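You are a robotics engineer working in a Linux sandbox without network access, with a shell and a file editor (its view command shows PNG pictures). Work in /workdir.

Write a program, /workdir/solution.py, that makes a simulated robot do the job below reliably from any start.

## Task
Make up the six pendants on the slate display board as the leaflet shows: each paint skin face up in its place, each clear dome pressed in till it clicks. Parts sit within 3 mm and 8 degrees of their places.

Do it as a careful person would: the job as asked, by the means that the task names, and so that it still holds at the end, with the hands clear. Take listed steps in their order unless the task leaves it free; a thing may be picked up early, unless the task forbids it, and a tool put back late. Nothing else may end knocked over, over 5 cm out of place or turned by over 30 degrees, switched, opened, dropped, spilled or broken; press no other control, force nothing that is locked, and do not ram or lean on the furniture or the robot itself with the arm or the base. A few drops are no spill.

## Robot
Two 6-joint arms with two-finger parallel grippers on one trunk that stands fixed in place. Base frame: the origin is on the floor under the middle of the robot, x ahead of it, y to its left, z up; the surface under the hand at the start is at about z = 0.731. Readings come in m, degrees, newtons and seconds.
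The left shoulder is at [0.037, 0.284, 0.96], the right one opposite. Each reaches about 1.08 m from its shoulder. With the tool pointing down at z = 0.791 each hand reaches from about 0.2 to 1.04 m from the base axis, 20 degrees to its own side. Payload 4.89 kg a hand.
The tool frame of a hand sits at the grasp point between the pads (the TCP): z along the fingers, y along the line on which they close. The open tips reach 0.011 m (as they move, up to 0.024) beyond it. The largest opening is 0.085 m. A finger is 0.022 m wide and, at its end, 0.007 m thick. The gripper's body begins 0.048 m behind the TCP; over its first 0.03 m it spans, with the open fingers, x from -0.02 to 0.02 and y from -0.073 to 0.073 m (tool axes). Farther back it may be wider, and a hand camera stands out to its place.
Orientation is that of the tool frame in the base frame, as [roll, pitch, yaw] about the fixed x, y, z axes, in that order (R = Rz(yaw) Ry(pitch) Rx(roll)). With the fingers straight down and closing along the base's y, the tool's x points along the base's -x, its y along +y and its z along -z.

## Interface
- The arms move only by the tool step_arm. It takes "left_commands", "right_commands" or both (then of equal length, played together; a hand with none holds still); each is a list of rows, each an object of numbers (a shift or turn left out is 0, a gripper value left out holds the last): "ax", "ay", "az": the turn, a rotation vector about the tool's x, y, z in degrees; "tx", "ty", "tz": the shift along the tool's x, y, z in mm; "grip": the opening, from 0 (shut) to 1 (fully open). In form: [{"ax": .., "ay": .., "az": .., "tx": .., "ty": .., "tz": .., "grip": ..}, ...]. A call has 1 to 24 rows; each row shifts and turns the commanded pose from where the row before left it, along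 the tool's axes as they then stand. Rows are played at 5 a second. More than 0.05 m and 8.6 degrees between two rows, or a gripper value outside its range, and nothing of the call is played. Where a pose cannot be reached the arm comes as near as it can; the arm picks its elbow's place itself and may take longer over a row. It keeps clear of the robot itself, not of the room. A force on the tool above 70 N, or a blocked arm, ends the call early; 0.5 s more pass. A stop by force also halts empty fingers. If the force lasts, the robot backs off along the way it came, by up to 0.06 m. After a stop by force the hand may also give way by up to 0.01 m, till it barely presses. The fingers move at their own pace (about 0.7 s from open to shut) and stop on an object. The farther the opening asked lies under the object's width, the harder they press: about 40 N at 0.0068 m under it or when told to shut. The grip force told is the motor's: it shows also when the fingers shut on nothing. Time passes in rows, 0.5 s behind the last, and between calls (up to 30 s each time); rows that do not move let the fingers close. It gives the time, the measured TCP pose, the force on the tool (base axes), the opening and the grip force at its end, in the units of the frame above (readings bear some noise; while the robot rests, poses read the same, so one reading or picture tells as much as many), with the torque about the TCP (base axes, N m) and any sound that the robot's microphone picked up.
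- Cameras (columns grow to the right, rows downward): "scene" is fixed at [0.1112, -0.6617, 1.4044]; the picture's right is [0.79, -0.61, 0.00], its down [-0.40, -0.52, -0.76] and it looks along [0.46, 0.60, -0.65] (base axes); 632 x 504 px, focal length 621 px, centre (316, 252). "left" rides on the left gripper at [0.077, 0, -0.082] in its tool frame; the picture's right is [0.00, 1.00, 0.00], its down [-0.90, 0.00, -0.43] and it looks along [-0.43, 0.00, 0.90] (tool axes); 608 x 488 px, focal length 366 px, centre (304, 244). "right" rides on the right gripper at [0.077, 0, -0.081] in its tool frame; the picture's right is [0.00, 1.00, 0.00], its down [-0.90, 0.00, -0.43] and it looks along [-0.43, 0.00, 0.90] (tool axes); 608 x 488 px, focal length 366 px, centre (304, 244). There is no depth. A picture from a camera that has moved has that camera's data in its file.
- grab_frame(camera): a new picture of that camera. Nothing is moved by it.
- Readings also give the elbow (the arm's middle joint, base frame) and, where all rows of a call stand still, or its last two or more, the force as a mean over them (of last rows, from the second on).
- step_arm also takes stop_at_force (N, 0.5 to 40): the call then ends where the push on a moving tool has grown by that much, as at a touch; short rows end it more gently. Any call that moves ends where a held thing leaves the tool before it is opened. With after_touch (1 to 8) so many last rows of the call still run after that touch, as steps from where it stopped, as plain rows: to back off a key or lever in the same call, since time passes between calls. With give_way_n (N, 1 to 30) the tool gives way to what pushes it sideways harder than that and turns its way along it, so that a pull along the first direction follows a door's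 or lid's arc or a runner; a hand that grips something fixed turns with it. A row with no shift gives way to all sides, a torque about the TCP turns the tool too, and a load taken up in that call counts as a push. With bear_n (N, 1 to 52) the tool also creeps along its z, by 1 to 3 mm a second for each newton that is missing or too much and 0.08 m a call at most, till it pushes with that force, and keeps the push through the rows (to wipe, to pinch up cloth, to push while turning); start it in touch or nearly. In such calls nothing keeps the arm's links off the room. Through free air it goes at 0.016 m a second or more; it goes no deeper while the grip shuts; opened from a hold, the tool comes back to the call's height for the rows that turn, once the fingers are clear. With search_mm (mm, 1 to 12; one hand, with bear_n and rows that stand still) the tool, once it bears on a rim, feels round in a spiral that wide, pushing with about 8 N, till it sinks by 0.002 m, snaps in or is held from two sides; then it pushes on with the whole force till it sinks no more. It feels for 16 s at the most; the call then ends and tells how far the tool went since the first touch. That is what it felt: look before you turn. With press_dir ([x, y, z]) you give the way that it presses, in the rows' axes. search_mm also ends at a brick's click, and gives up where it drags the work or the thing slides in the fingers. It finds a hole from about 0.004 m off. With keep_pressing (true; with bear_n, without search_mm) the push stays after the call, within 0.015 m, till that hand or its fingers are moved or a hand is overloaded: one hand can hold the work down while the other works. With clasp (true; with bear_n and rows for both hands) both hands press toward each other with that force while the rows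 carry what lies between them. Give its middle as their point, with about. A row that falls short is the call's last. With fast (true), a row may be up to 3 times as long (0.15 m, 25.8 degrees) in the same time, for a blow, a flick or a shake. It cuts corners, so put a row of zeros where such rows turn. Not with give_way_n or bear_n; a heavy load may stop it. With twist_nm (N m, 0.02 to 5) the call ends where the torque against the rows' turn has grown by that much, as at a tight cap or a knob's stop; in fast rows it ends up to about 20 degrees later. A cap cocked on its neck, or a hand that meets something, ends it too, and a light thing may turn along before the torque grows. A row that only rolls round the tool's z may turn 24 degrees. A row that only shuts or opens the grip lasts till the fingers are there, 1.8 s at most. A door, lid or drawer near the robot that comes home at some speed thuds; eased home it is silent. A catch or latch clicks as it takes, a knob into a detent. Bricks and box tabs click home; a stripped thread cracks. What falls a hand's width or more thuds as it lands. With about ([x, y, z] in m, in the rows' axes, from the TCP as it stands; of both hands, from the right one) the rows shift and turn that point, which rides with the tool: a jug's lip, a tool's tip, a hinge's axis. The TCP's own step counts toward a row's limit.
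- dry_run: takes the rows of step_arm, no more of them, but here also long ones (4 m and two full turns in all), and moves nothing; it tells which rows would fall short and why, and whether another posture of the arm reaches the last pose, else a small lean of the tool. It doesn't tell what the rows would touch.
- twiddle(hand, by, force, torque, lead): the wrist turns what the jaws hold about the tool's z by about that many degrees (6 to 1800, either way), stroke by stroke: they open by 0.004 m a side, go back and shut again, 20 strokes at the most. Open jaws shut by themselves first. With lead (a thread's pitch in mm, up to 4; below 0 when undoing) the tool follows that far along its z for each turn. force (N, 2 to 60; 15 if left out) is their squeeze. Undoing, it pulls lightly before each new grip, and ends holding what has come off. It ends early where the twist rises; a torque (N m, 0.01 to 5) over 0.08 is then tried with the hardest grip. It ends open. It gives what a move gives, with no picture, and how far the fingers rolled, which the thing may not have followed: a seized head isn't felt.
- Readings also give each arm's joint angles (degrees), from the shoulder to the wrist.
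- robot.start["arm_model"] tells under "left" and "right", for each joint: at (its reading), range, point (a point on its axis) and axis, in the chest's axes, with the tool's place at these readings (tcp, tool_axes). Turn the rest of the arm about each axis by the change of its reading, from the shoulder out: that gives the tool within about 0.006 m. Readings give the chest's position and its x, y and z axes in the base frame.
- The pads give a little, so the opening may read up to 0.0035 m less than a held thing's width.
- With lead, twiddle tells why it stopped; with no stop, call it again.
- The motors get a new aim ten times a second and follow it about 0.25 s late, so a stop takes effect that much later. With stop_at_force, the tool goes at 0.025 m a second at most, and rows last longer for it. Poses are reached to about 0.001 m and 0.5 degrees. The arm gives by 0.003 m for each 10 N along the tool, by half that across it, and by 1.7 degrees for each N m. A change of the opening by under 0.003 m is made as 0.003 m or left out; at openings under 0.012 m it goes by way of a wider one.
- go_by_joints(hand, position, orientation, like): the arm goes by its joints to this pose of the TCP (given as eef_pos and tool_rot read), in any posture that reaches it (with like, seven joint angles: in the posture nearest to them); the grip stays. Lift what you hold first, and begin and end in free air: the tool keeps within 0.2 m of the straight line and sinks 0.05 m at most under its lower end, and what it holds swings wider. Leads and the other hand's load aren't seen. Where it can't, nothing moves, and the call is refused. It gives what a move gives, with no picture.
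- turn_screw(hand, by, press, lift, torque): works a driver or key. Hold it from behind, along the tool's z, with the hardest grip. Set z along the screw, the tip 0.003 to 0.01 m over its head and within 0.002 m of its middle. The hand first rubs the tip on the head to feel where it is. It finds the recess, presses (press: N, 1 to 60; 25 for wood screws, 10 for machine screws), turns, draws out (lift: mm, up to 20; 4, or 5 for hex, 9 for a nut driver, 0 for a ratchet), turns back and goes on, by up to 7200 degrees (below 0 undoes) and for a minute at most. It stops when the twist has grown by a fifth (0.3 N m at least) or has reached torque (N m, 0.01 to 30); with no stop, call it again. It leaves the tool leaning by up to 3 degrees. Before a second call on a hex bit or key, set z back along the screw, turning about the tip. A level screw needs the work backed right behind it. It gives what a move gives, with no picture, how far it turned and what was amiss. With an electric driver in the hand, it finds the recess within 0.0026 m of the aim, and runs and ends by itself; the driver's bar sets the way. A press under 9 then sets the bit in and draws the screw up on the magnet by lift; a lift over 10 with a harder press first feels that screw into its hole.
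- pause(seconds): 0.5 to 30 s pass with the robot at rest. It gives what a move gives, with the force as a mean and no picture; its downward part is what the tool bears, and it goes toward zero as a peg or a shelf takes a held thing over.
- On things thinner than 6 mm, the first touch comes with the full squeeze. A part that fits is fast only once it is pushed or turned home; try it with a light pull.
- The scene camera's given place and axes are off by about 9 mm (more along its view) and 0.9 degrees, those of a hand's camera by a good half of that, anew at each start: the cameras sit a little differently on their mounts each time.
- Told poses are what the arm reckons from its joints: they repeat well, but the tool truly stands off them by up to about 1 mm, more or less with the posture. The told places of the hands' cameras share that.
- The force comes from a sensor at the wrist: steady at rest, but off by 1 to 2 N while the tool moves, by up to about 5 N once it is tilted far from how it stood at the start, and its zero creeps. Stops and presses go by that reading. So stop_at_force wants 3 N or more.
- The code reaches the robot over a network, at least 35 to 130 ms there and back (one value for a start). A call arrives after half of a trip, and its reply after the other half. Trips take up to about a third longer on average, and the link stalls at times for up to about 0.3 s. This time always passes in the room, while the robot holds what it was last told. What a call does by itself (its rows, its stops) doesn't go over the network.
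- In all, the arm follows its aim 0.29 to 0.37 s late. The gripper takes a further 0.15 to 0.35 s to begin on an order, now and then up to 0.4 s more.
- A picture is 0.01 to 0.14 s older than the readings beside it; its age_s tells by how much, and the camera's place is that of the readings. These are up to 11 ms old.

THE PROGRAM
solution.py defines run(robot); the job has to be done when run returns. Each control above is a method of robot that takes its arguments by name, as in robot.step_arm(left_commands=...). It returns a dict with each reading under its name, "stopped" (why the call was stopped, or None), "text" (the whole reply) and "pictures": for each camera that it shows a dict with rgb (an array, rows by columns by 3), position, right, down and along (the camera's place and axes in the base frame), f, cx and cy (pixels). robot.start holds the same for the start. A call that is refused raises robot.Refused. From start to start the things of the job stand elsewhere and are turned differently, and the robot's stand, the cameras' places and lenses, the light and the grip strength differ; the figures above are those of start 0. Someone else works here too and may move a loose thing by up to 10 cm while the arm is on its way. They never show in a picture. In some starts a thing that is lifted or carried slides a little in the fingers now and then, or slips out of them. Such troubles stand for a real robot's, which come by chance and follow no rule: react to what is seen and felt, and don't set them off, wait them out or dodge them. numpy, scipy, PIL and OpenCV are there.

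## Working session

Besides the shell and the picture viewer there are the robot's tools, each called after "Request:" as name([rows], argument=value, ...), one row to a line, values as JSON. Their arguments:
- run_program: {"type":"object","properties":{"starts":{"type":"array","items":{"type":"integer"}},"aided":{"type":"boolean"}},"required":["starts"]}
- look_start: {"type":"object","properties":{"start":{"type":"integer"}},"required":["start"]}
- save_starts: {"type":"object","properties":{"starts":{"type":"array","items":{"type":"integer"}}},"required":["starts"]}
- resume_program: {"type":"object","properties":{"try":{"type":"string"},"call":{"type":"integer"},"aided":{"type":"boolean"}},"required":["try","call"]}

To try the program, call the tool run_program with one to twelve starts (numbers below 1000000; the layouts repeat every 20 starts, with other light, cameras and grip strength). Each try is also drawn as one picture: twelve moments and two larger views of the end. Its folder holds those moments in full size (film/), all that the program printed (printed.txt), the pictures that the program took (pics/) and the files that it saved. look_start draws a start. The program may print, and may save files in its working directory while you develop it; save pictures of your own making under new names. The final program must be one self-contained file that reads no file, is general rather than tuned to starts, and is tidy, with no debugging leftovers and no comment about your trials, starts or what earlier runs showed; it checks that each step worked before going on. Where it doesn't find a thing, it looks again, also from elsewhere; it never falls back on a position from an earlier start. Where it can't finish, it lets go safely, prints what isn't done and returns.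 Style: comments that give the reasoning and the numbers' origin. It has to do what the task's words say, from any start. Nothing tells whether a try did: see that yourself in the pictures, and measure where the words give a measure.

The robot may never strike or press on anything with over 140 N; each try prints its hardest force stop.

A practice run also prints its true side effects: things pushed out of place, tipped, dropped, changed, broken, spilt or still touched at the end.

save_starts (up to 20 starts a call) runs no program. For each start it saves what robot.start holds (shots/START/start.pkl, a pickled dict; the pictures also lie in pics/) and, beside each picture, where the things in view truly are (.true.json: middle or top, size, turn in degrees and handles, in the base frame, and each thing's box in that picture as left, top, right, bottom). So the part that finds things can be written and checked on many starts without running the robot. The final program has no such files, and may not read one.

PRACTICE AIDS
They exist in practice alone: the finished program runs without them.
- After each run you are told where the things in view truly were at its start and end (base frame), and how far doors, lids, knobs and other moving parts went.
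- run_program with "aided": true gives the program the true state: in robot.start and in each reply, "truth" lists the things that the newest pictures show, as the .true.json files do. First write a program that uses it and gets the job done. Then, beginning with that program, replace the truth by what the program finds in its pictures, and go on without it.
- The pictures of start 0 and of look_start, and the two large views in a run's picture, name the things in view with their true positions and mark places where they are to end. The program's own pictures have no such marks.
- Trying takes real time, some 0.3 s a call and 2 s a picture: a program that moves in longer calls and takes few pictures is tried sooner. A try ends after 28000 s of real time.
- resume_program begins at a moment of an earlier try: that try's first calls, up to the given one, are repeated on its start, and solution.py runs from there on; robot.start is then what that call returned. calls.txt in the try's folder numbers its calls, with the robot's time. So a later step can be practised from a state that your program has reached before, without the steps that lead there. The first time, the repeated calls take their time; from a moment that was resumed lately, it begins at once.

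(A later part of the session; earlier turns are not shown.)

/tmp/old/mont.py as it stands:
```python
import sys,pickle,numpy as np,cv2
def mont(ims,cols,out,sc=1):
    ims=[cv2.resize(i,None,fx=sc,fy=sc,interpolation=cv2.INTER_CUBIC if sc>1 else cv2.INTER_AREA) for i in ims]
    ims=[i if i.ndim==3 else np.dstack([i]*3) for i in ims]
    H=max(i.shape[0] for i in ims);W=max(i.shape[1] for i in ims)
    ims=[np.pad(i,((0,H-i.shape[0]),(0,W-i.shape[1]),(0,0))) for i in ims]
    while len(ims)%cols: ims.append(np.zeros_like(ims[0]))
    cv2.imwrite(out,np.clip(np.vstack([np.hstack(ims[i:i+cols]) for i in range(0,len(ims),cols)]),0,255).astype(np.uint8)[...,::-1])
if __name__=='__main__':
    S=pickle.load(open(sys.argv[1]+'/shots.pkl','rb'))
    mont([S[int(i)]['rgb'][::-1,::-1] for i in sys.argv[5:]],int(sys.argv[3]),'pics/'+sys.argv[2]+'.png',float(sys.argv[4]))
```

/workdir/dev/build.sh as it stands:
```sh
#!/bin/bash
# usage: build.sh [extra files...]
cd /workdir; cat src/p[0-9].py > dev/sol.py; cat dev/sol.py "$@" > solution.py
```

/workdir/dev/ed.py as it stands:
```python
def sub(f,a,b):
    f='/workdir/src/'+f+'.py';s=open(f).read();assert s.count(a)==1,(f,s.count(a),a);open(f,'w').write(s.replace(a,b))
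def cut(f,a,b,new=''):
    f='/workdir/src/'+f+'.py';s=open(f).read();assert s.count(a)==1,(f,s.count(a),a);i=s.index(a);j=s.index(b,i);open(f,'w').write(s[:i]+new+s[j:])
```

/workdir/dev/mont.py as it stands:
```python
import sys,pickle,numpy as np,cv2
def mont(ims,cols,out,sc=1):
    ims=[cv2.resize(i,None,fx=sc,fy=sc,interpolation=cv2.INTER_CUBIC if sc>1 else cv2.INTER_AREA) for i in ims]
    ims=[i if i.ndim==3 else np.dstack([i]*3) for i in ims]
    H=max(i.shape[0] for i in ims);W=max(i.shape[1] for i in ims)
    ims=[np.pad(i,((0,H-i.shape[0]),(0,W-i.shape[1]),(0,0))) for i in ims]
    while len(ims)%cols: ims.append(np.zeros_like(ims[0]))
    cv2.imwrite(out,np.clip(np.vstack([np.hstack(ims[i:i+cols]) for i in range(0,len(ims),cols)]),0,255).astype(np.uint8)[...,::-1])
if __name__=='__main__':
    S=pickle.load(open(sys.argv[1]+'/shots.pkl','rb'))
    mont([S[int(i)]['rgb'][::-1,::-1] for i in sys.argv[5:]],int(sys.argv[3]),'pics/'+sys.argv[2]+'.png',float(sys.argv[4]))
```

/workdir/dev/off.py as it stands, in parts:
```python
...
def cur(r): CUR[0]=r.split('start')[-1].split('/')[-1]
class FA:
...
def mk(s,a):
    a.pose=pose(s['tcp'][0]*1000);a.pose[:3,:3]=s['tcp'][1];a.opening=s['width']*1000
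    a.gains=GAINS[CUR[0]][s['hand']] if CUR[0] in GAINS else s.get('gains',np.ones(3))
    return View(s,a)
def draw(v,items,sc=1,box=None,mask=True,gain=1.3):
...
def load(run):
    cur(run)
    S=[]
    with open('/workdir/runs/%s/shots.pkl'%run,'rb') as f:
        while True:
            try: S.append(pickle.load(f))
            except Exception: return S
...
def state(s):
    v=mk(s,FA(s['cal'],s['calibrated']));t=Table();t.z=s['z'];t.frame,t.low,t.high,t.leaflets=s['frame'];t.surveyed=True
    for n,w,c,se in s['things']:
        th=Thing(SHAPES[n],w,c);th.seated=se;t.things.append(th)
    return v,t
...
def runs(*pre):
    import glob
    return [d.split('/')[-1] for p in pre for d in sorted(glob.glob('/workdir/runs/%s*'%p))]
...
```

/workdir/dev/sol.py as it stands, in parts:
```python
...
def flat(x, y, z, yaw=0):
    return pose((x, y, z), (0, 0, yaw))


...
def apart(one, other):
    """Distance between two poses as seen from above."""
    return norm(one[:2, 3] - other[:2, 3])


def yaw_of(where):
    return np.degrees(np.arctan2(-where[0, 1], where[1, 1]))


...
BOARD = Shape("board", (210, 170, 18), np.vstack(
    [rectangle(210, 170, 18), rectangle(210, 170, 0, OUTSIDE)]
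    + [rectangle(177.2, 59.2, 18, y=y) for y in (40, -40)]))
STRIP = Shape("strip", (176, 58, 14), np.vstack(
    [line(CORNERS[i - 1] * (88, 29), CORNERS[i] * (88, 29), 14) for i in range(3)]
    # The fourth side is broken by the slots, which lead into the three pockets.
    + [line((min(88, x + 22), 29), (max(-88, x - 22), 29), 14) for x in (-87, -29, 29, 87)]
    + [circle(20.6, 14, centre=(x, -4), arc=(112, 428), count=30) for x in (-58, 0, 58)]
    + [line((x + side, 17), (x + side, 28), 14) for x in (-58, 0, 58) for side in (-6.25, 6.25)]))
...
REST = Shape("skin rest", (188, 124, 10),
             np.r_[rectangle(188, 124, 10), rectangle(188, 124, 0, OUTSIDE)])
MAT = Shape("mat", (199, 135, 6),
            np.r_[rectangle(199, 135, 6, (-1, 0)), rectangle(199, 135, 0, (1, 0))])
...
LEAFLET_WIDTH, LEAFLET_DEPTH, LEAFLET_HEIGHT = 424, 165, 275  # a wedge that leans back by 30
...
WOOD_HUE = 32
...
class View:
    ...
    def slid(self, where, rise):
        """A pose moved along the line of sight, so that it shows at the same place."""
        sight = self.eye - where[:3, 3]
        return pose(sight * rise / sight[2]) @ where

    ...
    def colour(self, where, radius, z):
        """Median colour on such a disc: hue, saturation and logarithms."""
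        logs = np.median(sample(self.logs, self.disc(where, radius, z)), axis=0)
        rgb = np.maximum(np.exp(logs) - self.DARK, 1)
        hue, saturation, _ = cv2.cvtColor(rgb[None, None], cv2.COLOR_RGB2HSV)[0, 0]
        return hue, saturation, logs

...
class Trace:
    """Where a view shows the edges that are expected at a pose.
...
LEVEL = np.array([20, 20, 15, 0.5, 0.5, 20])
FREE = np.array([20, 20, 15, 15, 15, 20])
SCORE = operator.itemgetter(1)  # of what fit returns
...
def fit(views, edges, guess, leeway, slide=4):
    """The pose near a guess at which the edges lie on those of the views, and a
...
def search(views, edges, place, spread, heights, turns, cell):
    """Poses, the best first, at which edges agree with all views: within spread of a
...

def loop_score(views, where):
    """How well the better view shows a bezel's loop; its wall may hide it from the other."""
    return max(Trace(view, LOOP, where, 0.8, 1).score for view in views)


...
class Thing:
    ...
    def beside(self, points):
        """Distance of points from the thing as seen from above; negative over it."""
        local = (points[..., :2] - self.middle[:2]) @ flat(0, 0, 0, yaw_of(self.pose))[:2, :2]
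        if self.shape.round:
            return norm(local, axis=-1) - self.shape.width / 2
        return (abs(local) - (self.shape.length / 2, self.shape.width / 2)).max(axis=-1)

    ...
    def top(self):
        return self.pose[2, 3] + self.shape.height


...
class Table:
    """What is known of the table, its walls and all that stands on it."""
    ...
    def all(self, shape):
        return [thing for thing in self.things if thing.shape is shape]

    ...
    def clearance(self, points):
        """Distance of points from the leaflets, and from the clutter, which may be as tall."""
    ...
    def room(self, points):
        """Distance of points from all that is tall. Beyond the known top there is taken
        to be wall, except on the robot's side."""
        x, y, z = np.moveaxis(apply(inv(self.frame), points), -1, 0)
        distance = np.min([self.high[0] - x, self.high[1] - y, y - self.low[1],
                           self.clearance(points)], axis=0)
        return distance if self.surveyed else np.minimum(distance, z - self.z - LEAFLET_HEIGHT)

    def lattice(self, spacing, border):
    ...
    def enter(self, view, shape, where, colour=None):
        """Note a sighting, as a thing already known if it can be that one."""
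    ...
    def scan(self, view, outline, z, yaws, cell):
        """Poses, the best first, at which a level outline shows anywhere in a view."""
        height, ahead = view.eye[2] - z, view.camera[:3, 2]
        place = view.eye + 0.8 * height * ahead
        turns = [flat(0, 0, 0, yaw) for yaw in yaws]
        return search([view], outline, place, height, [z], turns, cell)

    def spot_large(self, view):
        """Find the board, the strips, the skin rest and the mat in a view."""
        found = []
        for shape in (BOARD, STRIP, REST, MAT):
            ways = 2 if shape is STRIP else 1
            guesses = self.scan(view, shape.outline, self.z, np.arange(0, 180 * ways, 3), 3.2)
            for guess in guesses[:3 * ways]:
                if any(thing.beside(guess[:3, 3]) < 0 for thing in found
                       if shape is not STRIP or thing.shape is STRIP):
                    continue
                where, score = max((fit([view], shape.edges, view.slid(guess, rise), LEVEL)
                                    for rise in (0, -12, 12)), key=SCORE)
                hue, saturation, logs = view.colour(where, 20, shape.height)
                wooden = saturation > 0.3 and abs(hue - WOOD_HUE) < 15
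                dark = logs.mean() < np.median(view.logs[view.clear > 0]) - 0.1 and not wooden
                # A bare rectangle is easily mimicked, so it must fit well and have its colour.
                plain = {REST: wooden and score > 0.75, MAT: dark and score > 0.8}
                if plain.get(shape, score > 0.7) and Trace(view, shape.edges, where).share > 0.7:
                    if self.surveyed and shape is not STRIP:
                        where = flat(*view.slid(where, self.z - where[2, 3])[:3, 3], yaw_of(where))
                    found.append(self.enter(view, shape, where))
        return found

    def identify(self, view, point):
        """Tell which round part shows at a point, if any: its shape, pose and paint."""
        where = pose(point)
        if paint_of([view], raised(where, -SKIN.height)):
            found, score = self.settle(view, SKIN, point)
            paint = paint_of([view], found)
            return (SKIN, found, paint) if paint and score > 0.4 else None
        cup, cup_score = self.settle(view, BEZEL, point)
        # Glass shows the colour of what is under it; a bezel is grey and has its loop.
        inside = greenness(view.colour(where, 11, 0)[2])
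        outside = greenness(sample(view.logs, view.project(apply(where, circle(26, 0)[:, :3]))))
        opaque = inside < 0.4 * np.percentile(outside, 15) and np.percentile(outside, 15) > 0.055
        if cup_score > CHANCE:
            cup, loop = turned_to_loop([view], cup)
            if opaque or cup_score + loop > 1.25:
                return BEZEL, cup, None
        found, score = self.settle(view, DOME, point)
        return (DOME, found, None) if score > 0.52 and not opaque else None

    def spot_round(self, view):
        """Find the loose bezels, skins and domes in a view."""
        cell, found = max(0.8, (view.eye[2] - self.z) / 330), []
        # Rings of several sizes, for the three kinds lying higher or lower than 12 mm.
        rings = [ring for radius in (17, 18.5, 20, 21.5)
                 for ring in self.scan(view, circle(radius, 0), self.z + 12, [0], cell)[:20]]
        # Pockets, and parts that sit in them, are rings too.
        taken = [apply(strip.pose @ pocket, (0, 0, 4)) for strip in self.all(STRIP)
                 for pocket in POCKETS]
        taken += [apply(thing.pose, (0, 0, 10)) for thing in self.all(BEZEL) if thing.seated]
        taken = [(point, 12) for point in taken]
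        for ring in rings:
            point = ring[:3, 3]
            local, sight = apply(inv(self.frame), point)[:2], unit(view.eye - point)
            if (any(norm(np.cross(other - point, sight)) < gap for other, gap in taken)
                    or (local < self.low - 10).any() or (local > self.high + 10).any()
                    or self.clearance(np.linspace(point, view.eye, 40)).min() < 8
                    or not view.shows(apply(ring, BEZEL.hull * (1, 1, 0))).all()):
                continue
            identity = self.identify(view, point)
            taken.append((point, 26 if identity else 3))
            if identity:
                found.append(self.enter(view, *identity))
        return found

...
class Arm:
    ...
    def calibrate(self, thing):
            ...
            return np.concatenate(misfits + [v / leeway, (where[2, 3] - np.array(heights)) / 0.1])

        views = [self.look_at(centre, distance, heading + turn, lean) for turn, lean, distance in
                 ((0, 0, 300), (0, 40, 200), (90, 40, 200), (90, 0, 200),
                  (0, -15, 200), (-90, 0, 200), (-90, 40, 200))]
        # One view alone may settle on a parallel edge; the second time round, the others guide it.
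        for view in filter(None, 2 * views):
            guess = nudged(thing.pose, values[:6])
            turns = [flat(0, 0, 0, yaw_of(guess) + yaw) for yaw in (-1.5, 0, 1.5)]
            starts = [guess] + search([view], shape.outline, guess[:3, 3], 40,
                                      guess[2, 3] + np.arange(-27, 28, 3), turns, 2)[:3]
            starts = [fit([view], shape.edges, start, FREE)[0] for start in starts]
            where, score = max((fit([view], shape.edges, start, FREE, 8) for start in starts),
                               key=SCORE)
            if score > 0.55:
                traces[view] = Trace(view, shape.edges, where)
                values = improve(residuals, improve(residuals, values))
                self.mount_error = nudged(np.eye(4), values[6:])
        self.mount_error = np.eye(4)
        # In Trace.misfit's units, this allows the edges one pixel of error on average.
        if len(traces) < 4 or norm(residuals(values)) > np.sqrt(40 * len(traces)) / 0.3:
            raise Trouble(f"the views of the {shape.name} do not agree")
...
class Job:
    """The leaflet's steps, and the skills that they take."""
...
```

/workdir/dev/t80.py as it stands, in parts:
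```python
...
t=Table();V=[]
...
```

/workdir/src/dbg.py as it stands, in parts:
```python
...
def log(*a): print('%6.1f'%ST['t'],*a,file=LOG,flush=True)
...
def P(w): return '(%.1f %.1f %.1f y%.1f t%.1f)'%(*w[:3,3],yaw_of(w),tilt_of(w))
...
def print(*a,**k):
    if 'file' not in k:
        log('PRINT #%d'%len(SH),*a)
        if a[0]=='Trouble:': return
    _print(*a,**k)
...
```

```bash
cd /workdir/dev; cp sol.py sol_old.py; python - <<'E'
from ed import *
sub('p3','''                where, score = max((fit([view], shape.edges, view.slid(guess, rise), LEVEL)
                                    for rise in (0, -12, 12)), key=SCORE)
''','''                starts = variants(view, shape.edges, guess, 30, range(-16, 17, 8), 2.5)
                where, score = max((fit([view], shape.edges, start, LEVEL) for start in starts),
                                   key=SCORE)
''')
sub('p2','''def loop_score(''','''def variants(view, edges, guess, spread, rises, cell):
    """A rough, level pose of a large thing, which may have settled on parallel edges,
    and the best others near it."""
    turns = [flat(0, 0, 0, yaw_of(guess) + yaw) for yaw in (-1.5, 0, 1.5)]
    heights = guess[2, 3] + np.array(rises)
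    return [guess] + search([view], edges, guess[:3, 3], spread, heights, turns, cell)[:3]


def loop_score(''')
sub('p4','''            turns = [flat(0, 0, 0, yaw_of(guess) + yaw) for yaw in (-1.5, 0, 1.5)]
            starts = [guess] + search([view], shape.outline, guess[:3, 3], 40,
                                      guess[2, 3] + np.arange(-27, 28, 3), turns, 2)[:3]
            starts = [fit([view], shape.edges, start, FREE)[0] for start in starts]
''','''            starts = [fit([view], shape.edges, start, FREE)[0]
                      for start in variants(view, shape.outline, guess, 40, range(-27, 28, 3), 2)]
''')
sub('p3','''        return distance if self.surveyed else np.minimum(distance, z - self.z - LEAFLET_HEIGHT)
''','''        if self.surveyed:
            return distance
        # Till then, a leaflet may stand anywhere on the top.
        return np.minimum(distance, np.maximum(z - self.z - LEAFLET_HEIGHT, self.low[0] - x))
''')
E
./build.sh; sed -n 466,500p ../src/p3.py; cat > t82.py <<'E'
from off import *
import sol_old as O, glob, sol
def old(t,v):
    f=sol.variants;sol.variants=lambda view,e,g,*a:[view.slid(g,r) for r in (0,-12,12)]
    try: return t.spot_large(v)
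    finally: sol.variants=f
def cmp(lab,s,surv):
    out=[]
    for f in (old,lambda t,v:t.spot_large(v)):
        if surv: v,t=mk(s,FA()),Table()
        else: v,t=state(s);t.things=[]
        t0=time.time();out.append([(x.shape.name,x.pose) for x in f(t,v)]);T[len(out)-1]+=time.time()-t0
    for a,b,w in ((out[0],out[1],'LOST'),(out[1],out[0],'new')):
        for n,p in a:
            if not any(n==m and apart(p,q)<15 for m,q in b):
                tr=[(round(norm(np.array(x['centre'][:2])*1000-p[:2,3])),x['name']) for x in s['truth'] or [] if 'centre' in x and max(x['size'])>.1]
                print(lab,w,n,p[:3,3].round(),min(tr,default=None),flush=True)
T=[0,0];k=int(sys.argv[1])
for f in sorted(glob.glob('survs/*'))[k::4]:
    cur(f)
    for i,s in enumerate(pickle.load(open(f,'rb'))[0][:8]): cmp(f+' %d'%i,s,True)
for r in runs('035')[k::3]:
    S=load(r)
    for i,s in enumerate(S):
        if s['why'].endswith('look') or ('examine' in s['why'] and 'examine' not in S[i-1]['why']): cmp(r+' %d'%i,s,False)
print(T)
E
python t82.py 0 > o0.txt & python t82.py 1 > o1.txt; wait; cat o0.txt o1.txt
```

```text
                found.append(self.enter(view, *identity))
        return found

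    def spot(self, view, large=True, keep=None):
        """Bring the things up to date with a view. A loose part is dropped from the
        list when a good look at its place no longer shows it."""
        found = (self.spot_large(view) if large else []) + self.spot_round(view)
        for thing in list(self.things):
            shape = thing.shape
            if thing is keep or thing.seated or not (shape.round or shape is STRIP and large):
                continue
            replaced = any(other.sighting < thing.sighting and apart(thing.pose, other.pose) < 20
                           for other in self.things if other.shape.round and shape.round)
            sight = view.eye - thing.pose[:3, 3]
            plain = (norm(sight) < 295 + shape.length and sight[2] > 0.85 * norm(sight)
                     and thing.level and view.shows(apply(thing.pose, shape.hull * 1.1)).all())
            if replaced or plain and thing not in found:
                self.forget(thing)
        return found
Still running in the background as job /tmp/bash_jobs.1000/d3120259cc66 (pid 11619).
```

```bash
cd /workdir/dev; cat o0.txt o1.txt; ps aux | grep t82 | head -3
```

```text
survs/201 4 new mat [387. -50. 709.] (264, 'display strip')
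survs/205 3 LOST skin rest [ 548. -284.  746.] (253, 'slate display board')
survs/205 3 new skin rest [820. -47. 743.] (254, 'slate display board')
survs/205 3 new skin rest [820. -47. 743.] (254, 'slate display board')
survs/213 4 new mat [438. -49. 715.] (267, 'display strip')
survs/213 5 LOST skin rest [ 637. -114.  730.] (324, 'slate display board')
survs/273 7 new board [588. 202. 744.] (4, 'slate display board')
survs/291 6 new mat [ 413. -139.  748.] (276, 'display strip')
survs/300 3 LOST board [540.  93. 728.] (7, 'slate display board')
035_start294 30 new strip [785. 177. 750.] (1, 'display strip')
035_start294 47 LOST strip [691. 144. 755.] (59, 'display strip')
035_start294 47 new strip [708. 199. 756.] (1, 'display strip')
survs/118 5 new board [753. 233. 728.] (24, 'slate display board')
survs/202 1 new board [768. 170. 728.] (3, 'slate display board')
survs/202 5 new board [775. 176. 724.] (11, 'slate display board')
survs/206 1 new board [802. 235. 724.] (7, 'slate display board')
survs/206 3 new board [801. 235. 725.] (7, 'slate display board')
survs/214 5 LOST board [744. 178. 740.] (12, 'slate display board')
survs/214 5 new board [750. 194. 739.] (6, 'slate display board')
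survs/275 5 new board [792. 166. 729.] (4, 'slate display board')
035_start291 22 new skin rest [ 576. -112.  742.] (347, 'display strip')
035_start291 94 new mat [ 378. -109.  742.] (331, 'display strip')
035_start291 113 new strip [519. 192. 756.] (1, 'display strip')
035_start291 116 new strip [502. 271. 756.] (1, 'display strip')
agent    11856  0.0  0.0   4320  2656 ?        S    13:27   0:00 grep t82
```

```bash
cd /workdir/dev; cat > t83.py <<'E'
from off import *
ims=[]
for n,i,sh in (('205',3,REST),('213',5,REST),('300',3,BOARD)):
    cur(n);s=pickle.load(open('survs/'+n,'rb'))[0][i];v=mk(s,FA());t=Table();it=[]
    for g in t.scan(v,sh.outline,t.z,np.arange(0,180,3),3.2)[:3]:
        r=[fit([v],sh.edges,x,LEVEL) for x in variants(v,sh.edges,g,30,range(-16,17,8),2.5)+[v.slid(g,r) for r in (-12,12)]]
        print(n,g[:3,3],np.array([x[1] for x in r]));w,sc=max(r[:4],key=SCORE);print(v.colour(w,20,sh.height),Trace(v,sh.edges,w).share)
        it.append((sh.edges,w,'%.2f'%sc))
    ims.append(draw(v,it,1.5))
mont(ims,2,'/workdir/pics/a.png',1)
E
python t83.py
```

```text
205 [ 551.24 -290.58  735.  ] [0.81 0.94 0.71 0.94]
(np.float32(27.633411), np.float32(0.45951486), array([5.07, 4.82, 4.55], dtype=float32)) 1.0
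205 [820.04 -47.38 735.  ] [0.73 0.78 0.4  0.71 0.64]
(np.float32(37.298584), np.float32(0.37778565), array([4.62, 4.5 , 4.26], dtype=float32)) 1.0
205 [570.44 -37.78 735.  ] [0.5  0.54 0.55 0.42 0.42 0.42]
(np.float32(204.56673), np.float32(0.022653364), array([4.74, 4.75, 4.76], dtype=float32)) 1.0
213 [ 630.82 -116.68  735.  ] [0.6  0.93 0.75 0.6 ]
(np.float32(28.108004), np.float32(0.47155893), array([5.06, 4.81, 4.53], dtype=float32)) 0.679144385026738
213 [826.02  11.32 735.  ] [0.52 0.58 0.5  0.34]
(np.float32(24.745897), np.float32(0.21848126), array([4.7 , 4.59, 4.5 ], dtype=float32)) 1.0
213 [870.82  40.12 735.  ] [0.31 0.37 0.35 0.33 0.31]
(np.float32(36.900127), np.float32(0.49899536), array([4.92, 4.74, 4.36], dtype=float32)) 1.0
300 [537.28  93.84 735.  ] [0.67 0.67 0.88 0.59]
(np.float32(172.26479), np.float32(0.014702992), array([4.69, 4.7 , 4.7 ], dtype=float32)) 1.0
300 [550.08 170.64 735.  ] [0.45 0.39 0.44 0.4 ]
(np.float32(118.48359), np.float32(0.022020184), array([4.67, 4.69, 4.67], dtype=float32)) 1.0
300 [524.48  17.04 735.  ] [0.44 0.43 0.41 0.45 0.37]
(np.float32(87.43113), np.float32(0.029356947), array([4.74, 4.75, 4.72], dtype=float32)) 1.0
```

View /workdir/pics/a.png

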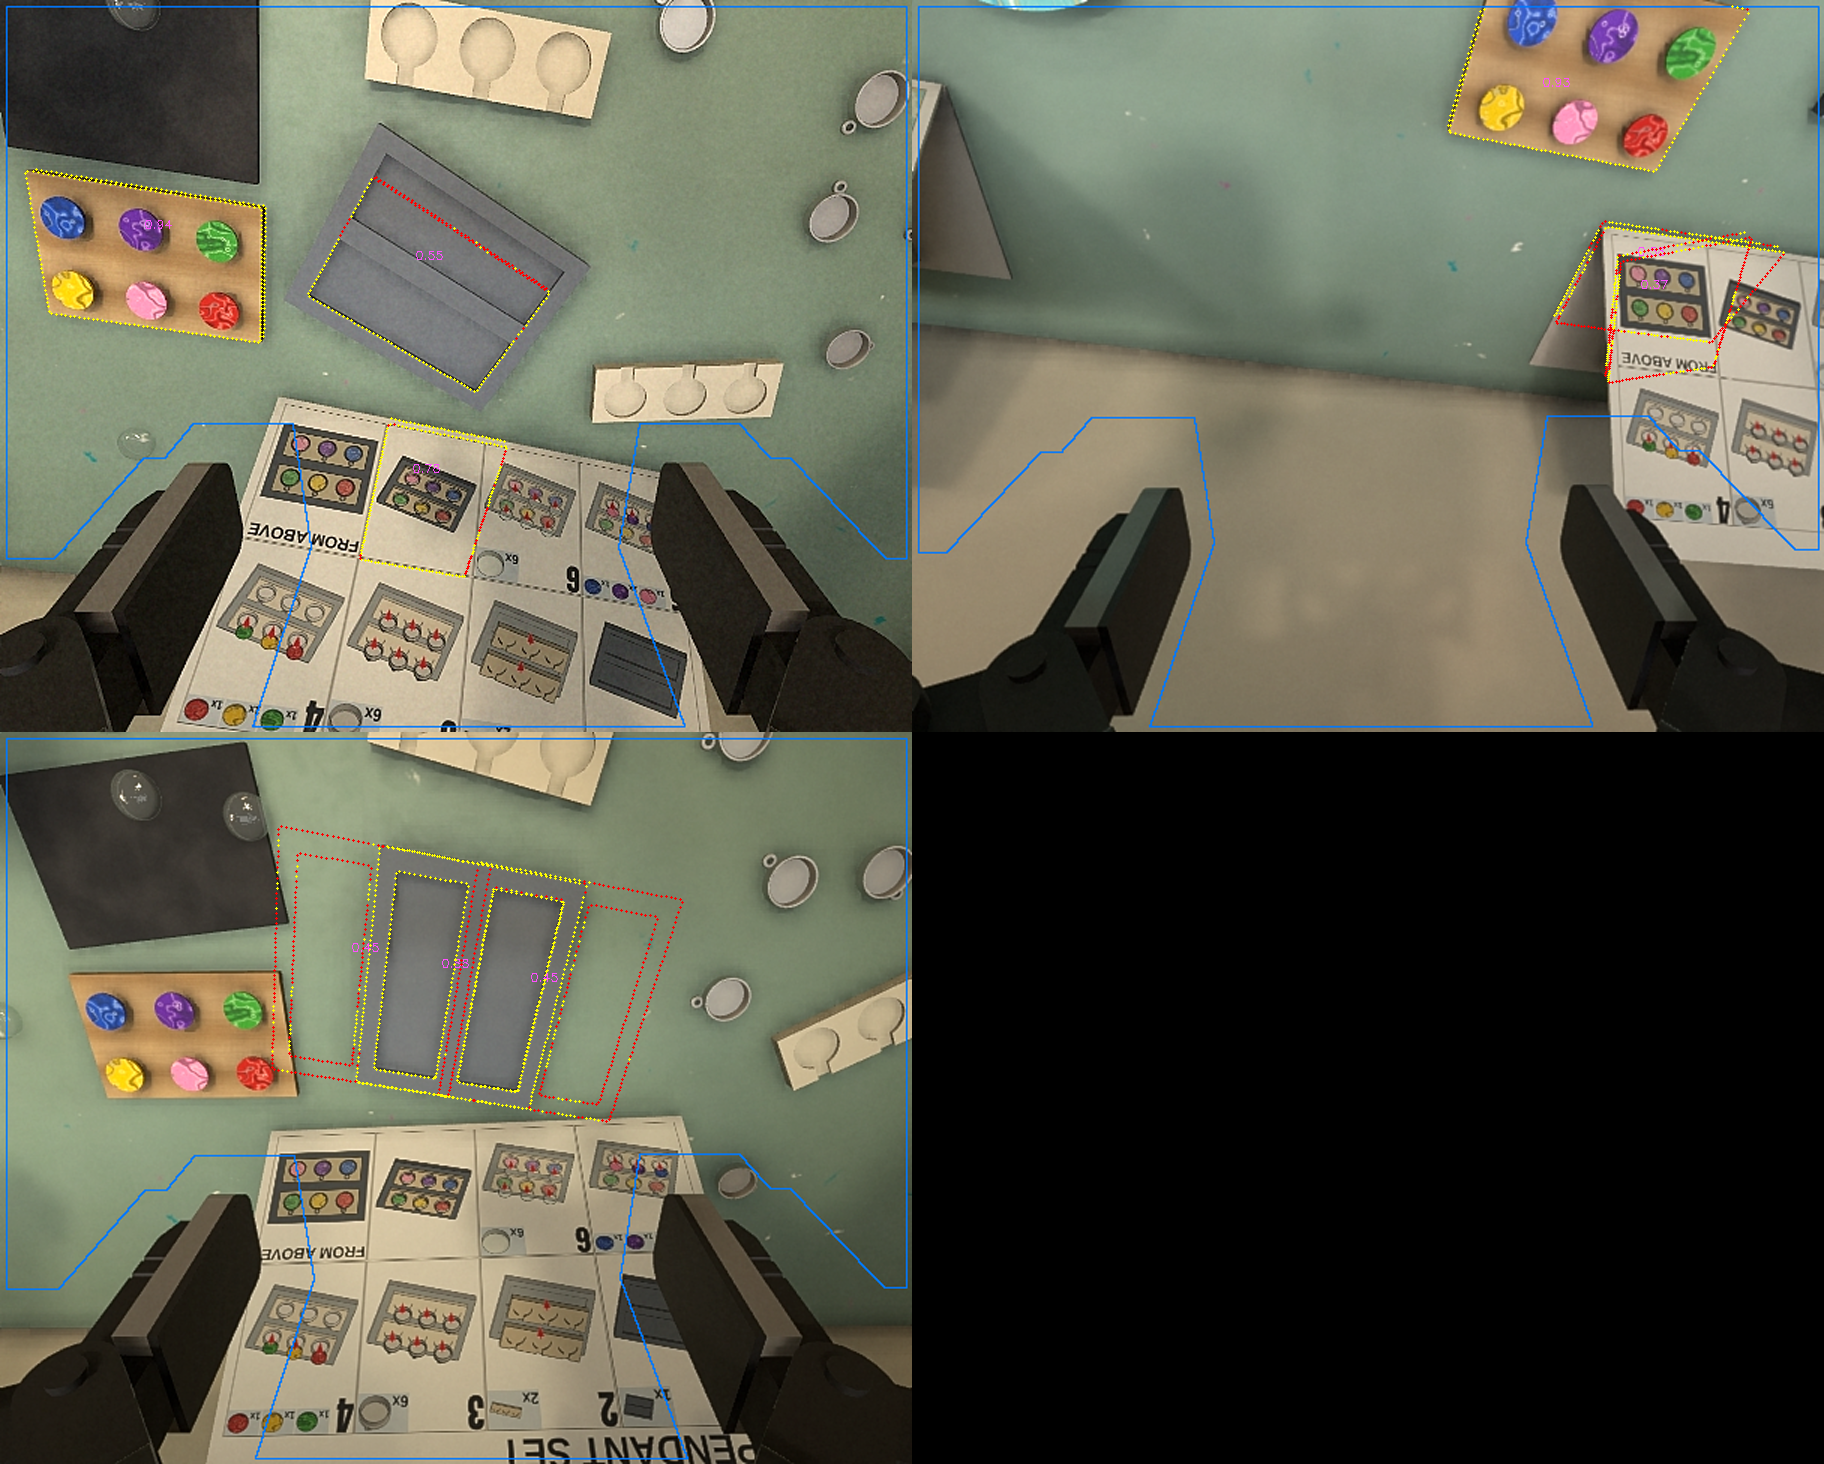

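```bash
cd /workdir/dev; pkill -f t82.py; cat > t84.py <<'E'
from off import *
import glob
k=int(sys.argv[1]);R=[]
for f in sorted(glob.glob('survs/*'))[k::2]:
    cur(f);V,last=pickle.load(open(f,'rb'));_,T=state(last);t=Table()
    for i,s in enumerate(V[:8]):
        v=mk(s,FA())
        for sh in (REST,MAT):
            for g in t.scan(v,sh.outline,t.z,np.arange(0,180,3),3.2)[:3]:
                hue,sat,logs=v.colour(g,20,sh.height);wooden=sat>.3 and abs(hue-WOOD_HUE)<15;dark=logs.mean()<np.median(v.logs[v.clear>0])-.1 and not wooden
                if not (wooden if sh is REST else dark): continue
                r=[fit([v],sh.edges,x,LEVEL) for x in [v.slid(g,r) for r in (-12,12)]+variants(v,sh.edges,g,30,range(-16,17,8),2.5)]
                w,sc=max(r,key=SCORE)
                if Trace(v,sh.edges,w).share>.7: R.append((f,i,sh.name,sc,max(x[1] for x in r[:3]),min([apart(x.pose,w) for x in T.all(sh)]+[999]),sat,w[:3,3]))
pickle.dump(R,open('r84_%d.pkl'%k,'wb'))
E
python t84.py 0 & python t84.py 1; wait; python - <<'E'
import pickle,numpy as np
np.set_printoptions(precision=2,suppress=True,linewidth=170)
R=pickle.load(open('r84_0.pkl','rb'))+pickle.load(open('r84_1.pkl','rb'))
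for n in ('skin rest','mat'):
    a=np.sort([r[3] for r in R if r[2]==n and r[5]<30]);print(n,len(a),a[:25], 'sat',np.sort([r[6] for r in R if r[2]==n and r[5]<30])[:5])
    for r in sorted([r for r in R if r[2]==n and r[5]>=30],key=lambda r:-r[3])[:8]: print('  ',r[0],r[1],np.array(r[3:7]),r[7])
E
```

```text
skin rest 267 [0.49 0.5  0.5  0.5  0.52 0.52 0.53 0.54 0.56 0.56 0.56 0.56 0.58 0.59 0.6  0.6  0.6  0.61 0.62 0.63 0.64 0.66 0.67 0.67 0.67] sat [0.36 0.4  0.4  0.41 0.41]
   survs/205 3 [  0.78   0.73 353.69   0.32] [820.44 -47.47 742.59]
   survs/277 7 [  0.73   0.54 240.8    0.43] [769.54  83.82 743.69]
   survs/108 2 [  0.72   0.66 442.89   0.33] [925.74 280.97 722.11]
   survs/264 2 [  0.71   0.54 423.15   0.31] [772.09 439.13 717.78]
   survs/215 0 [  0.71   0.71 615.53   0.33] [479.8  370.29 730.52]
   survs/221 7 [  0.7    0.7  627.28   0.43] [ 699.52 -791.26  736.53]
   survs/285 3 [  0.7    0.68 349.07   0.38] [814.89 -51.56 749.31]
   survs/261 6 [  0.69   0.69 614.96   0.41] [ 687.69 -781.52  738.7 ]
mat 199 [0.49 0.51 0.55 0.61 0.61 0.63 0.65 0.66 0.75 0.76 0.77 0.79 0.8  0.86 0.89 0.89 0.91 0.92 0.92 0.93 0.93 0.93 0.93 0.93 0.93] sat [0.01 0.02 0.03 0.04 0.04]
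   survs/273 4 [  0.96   0.96 300.93   0.13] [436.14 -53.14 742.6 ]
   survs/291 0 [ 0.95  0.95 50.93  0.1 ] [ 370.11 -111.5   745.13]
   survs/273 7 [  0.95   0.95 303.2    0.15] [433.35 -54.08 742.66]
   survs/291 4 [ 0.93  0.93 45.25  0.14] [ 376.61 -111.93  737.58]
   survs/100 4 [  0.8    0.49 167.66   0.3 ] [ 603.6  -161.76  719.35]
   survs/291 3 [  0.8    0.79 377.92   0.01] [489.91 232.12 749.75]
   survs/235 6 [ 0.8   0.8  46.58  0.16] [ 352.74 -162.18  730.39]
   survs/275 4 [ 0.78  0.78 46.53  0.15] [ 603.4  -129.87  735.22]
```

```bash
cd /workdir/dev; python - <<'E'
import pickle,numpy as np
np.set_printoptions(precision=2,suppress=True,linewidth=170)
R=pickle.load(open('r84_0.pkl','rb'))+pickle.load(open('r84_1.pkl','rb'))
F=sorted({r[0] for r in R})
for n in ('skin rest','mat'):
    print(n,np.sort([max([r[3] for r in R if r[2]==n and r[0]==f and r[5]<30]+[0]) for f in F]))
    print(np.sort([max([r[3] for r in R if r[2]==n and r[:2]==k]) for k in {r[:2] for r in R if r[2]==n and r[5]<30}])[:30])
E
```

```text
skin rest [0.81 0.83 0.88 0.88 0.88 0.88 0.88 0.88 0.89 0.89 0.9  0.9  0.9  0.9  0.91 0.91 0.91 0.92 0.92 0.92 0.92 0.92 0.92 0.92 0.92 0.92 0.93 0.93 0.93 0.93 0.93 0.93 0.93
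 0.93 0.93 0.93 0.93 0.93 0.93 0.93 0.93 0.93 0.94 0.94 0.94 0.94 0.94 0.94 0.94 0.94 0.94 0.94 0.95 0.95 0.95 0.95 0.95 0.95 0.95 0.95 0.95 0.95 0.95 0.95 0.96 0.96
 0.96 0.96 0.96]
[0.72 0.74 0.78 0.79 0.8  0.8  0.81 0.81 0.81 0.81 0.81 0.82 0.82 0.82 0.82 0.82 0.82 0.83 0.83 0.83 0.83 0.84 0.84 0.84 0.84 0.84 0.85 0.85 0.85 0.85]
mat [0.75 0.8  0.93 0.93 0.93 0.93 0.94 0.94 0.94 0.94 0.94 0.95 0.95 0.95 0.95 0.95 0.95 0.95 0.95 0.96 0.96 0.96 0.96 0.96 0.96 0.96 0.96 0.96 0.96 0.97 0.97 0.97 0.97
 0.97 0.97 0.97 0.97 0.97 0.97 0.97 0.97 0.97 0.97 0.97 0.97 0.97 0.97 0.97 0.97 0.97 0.97 0.97 0.97 0.98 0.98 0.98 0.98 0.98 0.98 0.98 0.98 0.98 0.98 0.98 0.98 0.98
 0.99 0.99 0.99]
[0.76 0.77 0.8  0.89 0.89 0.91 0.92 0.92 0.93 0.93 0.93 0.93 0.93 0.93 0.93 0.93 0.93 0.93 0.93 0.93 0.93 0.93 0.94 0.94 0.94 0.94 0.94 0.94 0.94 0.94]
```

```bash
cd /workdir/dev; python - <<'E'
from ed import *
cut('p3','    def spot_large(self, view):','    def identify(','''    def screened(self, view, point):
        """Whether a view shows a leaflet, with its pictures of the kit, in place of a point."""
        return self.clearance(np.linspace(point, view.eye, 40)).min() < 8

    def confirm(self, view, shape, guess):
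        """The pose near a guess at which a view shows a large thing, or None."""
        starts = [view.slid(guess, rise) for rise in (-12, 12)]
        starts += variants(view, shape.edges, guess, 30, range(-16, 17, 8), 2.5)
        where, score = max((fit([view], shape.edges, start, LEVEL) for start in starts), key=SCORE)
        plain = score > 0.7
        if shape in (REST, MAT):  # a bare rectangle is easily mimicked, so more is asked of it
            hue, saturation, logs = view.colour(where, 20, shape.height)
            wooden = saturation > 0.3 and abs(hue - WOOD_HUE) < 15
            dark = logs.mean() < np.median(view.logs[view.clear > 0]) - 0.1 and not wooden
            plain = wooden and score > 0.78 if shape is REST else dark and score > 0.86
            plain = plain and not self.screened(view, where[:3, 3])
        if not plain or Trace(view, shape.edges, where).share <= 0.7:
            return None
        if self.surveyed and shape is not STRIP:
            return flat(*view.slid(where, self.z - where[2, 3])[:3, 3], yaw_of(where))
        return where

    def spot_large(self, view):
        """Find the board, the strips, the skin rest and the mat in a view."""
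        found = []
        for shape in (BOARD, STRIP, REST, MAT):
            ways = 2 if shape is STRIP else 1
            guesses = self.scan(view, shape.outline, self.z, np.arange(0, 180 * ways, 3), 3.2)
            for guess in guesses[:3 * ways]:
                taken = any(thing.beside(guess[:3, 3]) < 0 for thing in found
                            if shape is not STRIP or thing.shape is STRIP)
                where = None if taken else self.confirm(view, shape, guess)
                if where is not None:
                    found.append(self.enter(view, shape, where))
                    if shape is not STRIP:
                        break
        return found

''')
sub('p3','''                    or self.clearance(np.linspace(point, view.eye, 40)).min() < 8
''','''                    or self.screened(view, point)
''')
E
./build.sh; python lint.py; python t80.py | head -12
cat > ../src/x_blind.py <<'E'

_sl=Table.spot_large
def sl(s,v):
    if v.idx<8 and not s.surveyed: return []
    r=_sl(s,v);log('large',v.idx,P(v.tool),[t.shape.name for t in r]);return r
Table.spot_large=sl
Job.next_seat=lambda s:None
Job.review=lambda s:None
E
./build.sh src/dbg.py src/x_blind.py; cat build.sh
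```

```text
undefined set() unused set()
left [1.01 1.01 0.98]
right [1.02 1.01 0.97]
[('strip', array([585.68, 201.57, 733.15]))] [495.  30.] [765. 425.] -0.0
[('board', array([791.56, 233.68, 722.34])), ('strip', array([584.33, 206.25, 726.19])), ('strip', array([867.01, 562.47, 731.18])), ('skin rest', array([819.56, -61.67, 722.62])), ('mat', array([665.7 , -85.59, 714.58]))] [ 485. -425.] [1160.  845.] -0.0
[('board', array([806.14, 225.88, 724.12])), ('strip', array([584.33, 206.25, 726.19]))] [ 485. -425.] [1160.  860.] -0.0
[('board', array([806.14, 225.88, 724.12])), ('strip', array([584.33, 206.25, 726.19]))] [ 500.06 -459.29] [1187.61  831.73] 2.0
[] [ 500.06 -506.58] [1187.61  831.73] 2.0
[('skin rest', array([833.61, -55.87, 733.22])), ('mat', array([678.11, -73.59, 728.77]))] [ 508.62 -982.88] [1217.83  804.23] 4.0
[] [  508.62 -1027.94] [1217.83  804.23] 4.0
[('mat', array([678.11, -73.59, 728.77]))] [  508.62 -1027.94] [1217.83  804.23] 4.0
[array([935., 195.,   0.]), array([1235., -240.,    0.])]
1 [767.71 236.05 735.  ] 75.0 [(array([776.69, 233.44, 733.01]), np.float64(0.53), np.float64(1.0)), (array([775.17, 237.79, 723.66]), np.float64(0.51), np.float64(1.0)), (array([760.71, 237.73, 750.87]), np.float64(0.51), np.float64(1.0))] 0.011674983
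#!/bin/bash
# usage: build.sh [extra files...]
cd /workdir; cat src/p[0-9].py > dev/sol.py; cat dev/sol.py "$@" > solution.py
```

Request:
run_program(starts=[286,320,330,335], aided=true)

```text
start 286: the program ran to its end; ended at 170 s after 65 calls; force stops 0; side effects: none; picture: runs/036_start286/film.png
truly, at the start (base frame, m): slate display board middle [0.801, 0.242, 0.736], turned -104.0 degrees; display strip middle [0.596, 0.213, 0.734], turned -103.0 degrees; display strip middle [0.879, 0.576, 0.734], turned 27.0 degrees; pendant bezel middle [0.673, 0.485, 0.732], turned 51.0 degrees; red paint skin disc middle [0.864, 0.009, 0.748], turned -87.0 degrees; pendant bezel middle [0.552, 0.508, 0.732], turned -56.0 degrees; yellow paint skin disc middle [0.87, -0.115, 0.748], turned -87.0 degrees; pendant bezel middle [0.624, 0.404, 0.732], turned 176.0 degrees; green paint skin disc middle [0.802, 0.006, 0.748], turned -87.0 degrees; pendant bezel middle [0.528, 0.402, 0.732], turned -2.0 degrees; blue paint skin disc middle [0.808, -0.118, 0.748], turned -87.0 degrees; pendant bezel middle [0.63, 0.619, 0.732], turned 57.0 degrees; purple paint skin disc middle [0.805, -0.056, 0.748], turned -87.0 degrees; pendant bezel middle [0.827, 0.433, 0.732], turned 84.0 degrees; pink paint skin disc middle [0.867, -0.053, 0.748], turned -87.0 degrees; clear dome middle [0.723, 0.033, 0.739], turned 56.0 degrees
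truly, at the end (base frame, m): slate display board middle [0.801, 0.242, 0.736], turned -104.0 degrees; display strip middle [0.596, 0.213, 0.734], turned -103.0 degrees; display strip middle [0.879, 0.576, 0.734], turned 27.0 degrees; pendant bezel middle [0.673, 0.485, 0.732], turned 51.0 degrees; red paint skin disc middle [0.864, 0.009, 0.748], turned -87.0 degrees; pendant bezel middle [0.552, 0.508, 0.732], turned -56.0 degrees; yellow paint skin disc middle [0.87, -0.115, 0.748], turned -87.0 degrees; pendant bezel middle [0.624, 0.404, 0.732], turned 176.0 degrees; green paint skin disc middle [0.802, 0.006, 0.748], turned -87.0 degrees; pendant bezel middle [0.528, 0.402, 0.732], turned -2.0 degrees; blue paint skin disc middle [0.808, -0.118, 0.748], turned -87.0 degrees; pendant bezel middle [0.63, 0.619, 0.732], turned 57.0 degrees; purple paint skin disc middle [0.805, -0.056, 0.748], turned -87.0 degrees; pendant bezel middle [0.827, 0.433, 0.732], turned 84.0 degrees; pink paint skin disc middle [0.867, -0.053, 0.748], turned -87.0 degrees; clear dome middle [0.723, 0.033, 0.739], turned 56.0 degrees
Not done: upper strip, lower strip, bezel of the red pendant, bezel of the yellow pendant, bezel of the green pendant, bezel of the blue pendant, bezel of the purple pendant, bezel of the pink pendant, red skin, yellow skin, green skin, blue skin, purple skin, pink skin, dome of the red pendant, dome of the yellow pendant, dome of the green pendant, dome of the blue pendant, dome of the purple pendant, dome of the pink pendant

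start 320: the program ran to its end; ended at 518 s after 228 calls; force stops 0; side effects: none; picture: runs/036_start320/film.png
truly, at the start (base frame, m): slate display board middle [0.547, 0.093, 0.738], turned 170.0 degrees; display strip middle [0.352, 0.114, 0.736], turned -104.0 degrees; display strip middle [0.578, 0.477, 0.736], turned -60.0 degrees; pendant bezel middle [0.455, 0.362, 0.734], turned 140.0 degrees; red paint skin disc middle [0.626, -0.104, 0.75], turned -90.0 degrees; yellow paint skin disc middle [0.627, -0.228, 0.75], turned -90.0 degrees; pendant bezel middle [0.353, 0.299, 0.734], turned -165.0 degrees; green paint skin disc middle [0.564, -0.105, 0.75], turned -90.0 degrees; pendant bezel middle [0.559, 0.329, 0.734], turned -169.0 degrees; blue paint skin disc middle [0.565, -0.228, 0.75], turned -90.0 degrees; pendant bezel middle [0.761, 0.391, 0.734], turned -27.0 degrees; purple paint skin disc middle [0.564, -0.166, 0.75], turned -90.0 degrees; pendant bezel middle [0.455, 0.446, 0.734], turned -44.0 degrees; pink paint skin disc middle [0.626, -0.166, 0.75], turned -90.0 degrees; clear dome middle [0.335, -0.175, 0.736], turned 94.0 degrees; clear dome middle [0.469, -0.328, 0.736], turned -82.0 degrees
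truly, at the end (base frame, m): slate display board middle [0.547, 0.093, 0.738], turned 170.0 degrees; display strip middle [0.352, 0.114, 0.736], turned -104.0 degrees; display strip middle [0.578, 0.477, 0.736], turned -60.0 degrees; pendant bezel middle [0.455, 0.362, 0.734], turned 140.0 degrees; red paint skin disc middle [0.626, -0.104, 0.75], turned -90.0 degrees; pendant bezel middle [0.318, 0.487, 0.734], turned -79.0 degrees; yellow paint skin disc middle [0.627, -0.228, 0.75], turned -90.0 degrees; pendant bezel middle [0.353, 0.299, 0.734], turned -165.0 degrees; green paint skin disc middle [0.564, -0.105, 0.75], turned -90.0 degrees; pendant bezel middle [0.559, 0.329, 0.734], turned -169.0 degrees; blue paint skin disc middle [0.565, -0.228, 0.75], turned -90.0 degrees; pendant bezel middle [0.761, 0.391, 0.734], turned -27.0 degrees; purple paint skin disc middle [0.564, -0.166, 0.75], turned -90.0 degrees; pendant bezel middle [0.455, 0.446, 0.734], turned -44.0 degrees; pink paint skin disc middle [0.626, -0.166, 0.75], turned -90.0 degrees; clear dome middle [0.335, -0.175, 0.736], turned 94.0 degrees
Not done: upper strip, lower strip, bezel of the red pendant, bezel of the yellow pendant, bezel of the green pendant, bezel of the blue pendant, bezel of the purple pendant, bezel of the pink pendant, red skin, yellow skin, green skin, blue skin, purple skin, pink skin, dome of the red pendant, dome of the yellow pendant, dome of the green pendant, dome of the blue pendant, dome of the purple pendant, dome of the pink pendant

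start 330: the program ran to its end; ended at 457 s after 224 calls; force stops 0; side effects: none; picture: runs/036_start330/film.png
truly, at the start (base frame, m): slate display board middle [0.529, 0.125, 0.739], turned 5.0 degrees; display strip middle [0.348, 0.097, 0.737], turned 77.0 degrees; display strip middle [0.574, 0.558, 0.737], turned -121.0 degrees; pendant bezel middle [0.293, 0.335, 0.735], turned 128.0 degrees; red paint skin disc middle [0.578, -0.033, 0.751], turned -88.0 degrees; pendant bezel middle [0.445, 0.437, 0.735], turned 95.0 degrees; yellow paint skin disc middle [0.583, -0.157, 0.751], turned -88.0 degrees; pendant bezel middle [0.347, 0.482, 0.735], turned 126.0 degrees; green paint skin disc middle [0.516, -0.036, 0.751], turned -88.0 degrees; pendant bezel middle [0.436, 0.252, 0.735], turned -80.0 degrees; blue paint skin disc middle [0.521, -0.16, 0.751], turned -88.0 degrees; pendant bezel middle [0.387, 0.566, 0.735], turned -61.0 degrees; purple paint skin disc middle [0.518, -0.098, 0.751], turned -88.0 degrees; pendant bezel middle [0.524, 0.272, 0.735], turned 64.0 degrees; pink paint skin disc middle [0.58, -0.095, 0.751], turned -88.0 degrees; clear dome middle [0.393, -0.274, 0.737], turned 127.0 degrees
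truly, at the end (base frame, m): slate display board middle [0.529, 0.125, 0.739], turned 5.0 degrees; display strip middle [0.348, 0.097, 0.737], turned 77.0 degrees; display strip middle [0.574, 0.558, 0.737], turned -121.0 degrees; pendant bezel middle [0.293, 0.335, 0.735], turned 128.0 degrees; red paint skin disc middle [0.578, -0.033, 0.751], turned -88.0 degrees; pendant bezel middle [0.445, 0.437, 0.735], turned 95.0 degrees; yellow paint skin disc middle [0.583, -0.157, 0.751], turned -88.0 degrees; pendant bezel middle [0.347, 0.482, 0.735], turned 126.0 degrees; green paint skin disc middle [0.516, -0.036, 0.751], turned -88.0 degrees; pendant bezel middle [0.436, 0.252, 0.735], turned -80.0 degrees; blue paint skin disc middle [0.521, -0.16, 0.751], turned -88.0 degrees; purple paint skin disc middle [0.518, -0.098, 0.751], turned -88.0 degrees; pendant bezel middle [0.524, 0.272, 0.735], turned 64.0 degrees; pink paint skin disc middle [0.58, -0.095, 0.751], turned -88.0 degrees; clear dome middle [0.393, -0.274, 0.737], turned 127.0 degrees; clear dome middle [0.438, -0.107, 0.743], turned -27.0 degrees
Not done: upper strip, lower strip, bezel of the red pendant, bezel of the yellow pendant, bezel of the green pendant, bezel of the blue pendant, bezel of the purple pendant, bezel of the pink pendant, red skin, yellow skin, green skin, blue skin, purple skin, pink skin, dome of the red pendant, dome of the yellow pendant, dome of the green pendant, dome of the blue pendant, dome of the purple pendant, dome of the pink pendant

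start 335: the program ran to its end; ended at 407 s after 173 calls; force stops 0; side effects: none; picture: runs/036_start335/film.png
truly, at the start (base frame, m): slate display board middle [0.534, 0.137, 0.75], turned -95.0 degrees; display strip middle [0.376, 0.111, 0.748], turned -81.0 degrees; display strip middle [0.657, 0.38, 0.748], turned -104.0 degrees; pendant bezel middle [0.349, 0.253, 0.747], turned -110.0 degrees; red paint skin disc middle [0.604, -0.076, 0.762], turned -65.0 degrees; pendant bezel middle [0.463, 0.445, 0.747], turned 93.0 degrees; yellow paint skin disc middle [0.657, -0.188, 0.762], turned -65.0 degrees; pendant bezel middle [0.445, 0.528, 0.747], turned 51.0 degrees; green paint skin disc middle [0.548, -0.102, 0.762], turned -65.0 degrees; pendant bezel middle [0.539, 0.511, 0.747], turned -174.0 degrees; blue paint skin disc middle [0.601, -0.214, 0.762], turned -65.0 degrees; pendant bezel middle [0.436, 0.342, 0.747], turned -148.0 degrees; purple paint skin disc middle [0.574, -0.158, 0.762], turned -65.0 degrees; pendant bezel middle [0.539, 0.321, 0.747], turned 20.0 degrees; pink paint skin disc middle [0.63, -0.132, 0.762], turned -65.0 degrees; clear dome middle [0.292, -0.282, 0.749], turned -105.0 degrees
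truly, at the end (base frame, m): slate display board middle [0.534, 0.137, 0.75], turned -95.0 degrees; display strip middle [0.376, 0.111, 0.748], turned -81.0 degrees; display strip middle [0.657, 0.38, 0.748], turned -104.0 degrees; pendant bezel middle [0.349, 0.253, 0.747], turned -110.0 degrees; red paint skin disc middle [0.604, -0.076, 0.762], turned -65.0 degrees; pendant bezel middle [0.463, 0.445, 0.747], turned 93.0 degrees; pendant bezel middle [0.445, 0.528, 0.747], turned 51.0 degrees; green paint skin disc middle [0.548, -0.102, 0.762], turned -65.0 degrees; pendant bezel middle [0.539, 0.511, 0.747], turned -174.0 degrees; blue paint skin disc middle [0.601, -0.214, 0.762], turned -65.0 degrees; pendant bezel middle [0.436, 0.342, 0.747], turned -148.0 degrees; purple paint skin disc middle [0.574, -0.158, 0.762], turned -65.0 degrees; pendant bezel middle [0.539, 0.321, 0.747], turned 20.0 degrees; pink paint skin disc middle [0.63, -0.132, 0.762], turned -65.0 degrees; clear dome middle [0.292, -0.282, 0.749], turned -105.0 degrees; clear dome middle [0.283, -0.034, 0.749], turned 132.0 degrees
Not done: upper strip, lower strip, bezel of the red pendant, bezel of the yellow pendant, bezel of the green pendant, bezel of the blue pendant, bezel of the purple pendant, bezel of the pink pendant, red skin, yellow skin, green skin, blue skin, purple skin, pink skin, dome of the red pendant, dome of the yellow pendant, dome of the green pendant, dome of the blue pendant, dome of the purple pendant, dome of the pink pendant
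```

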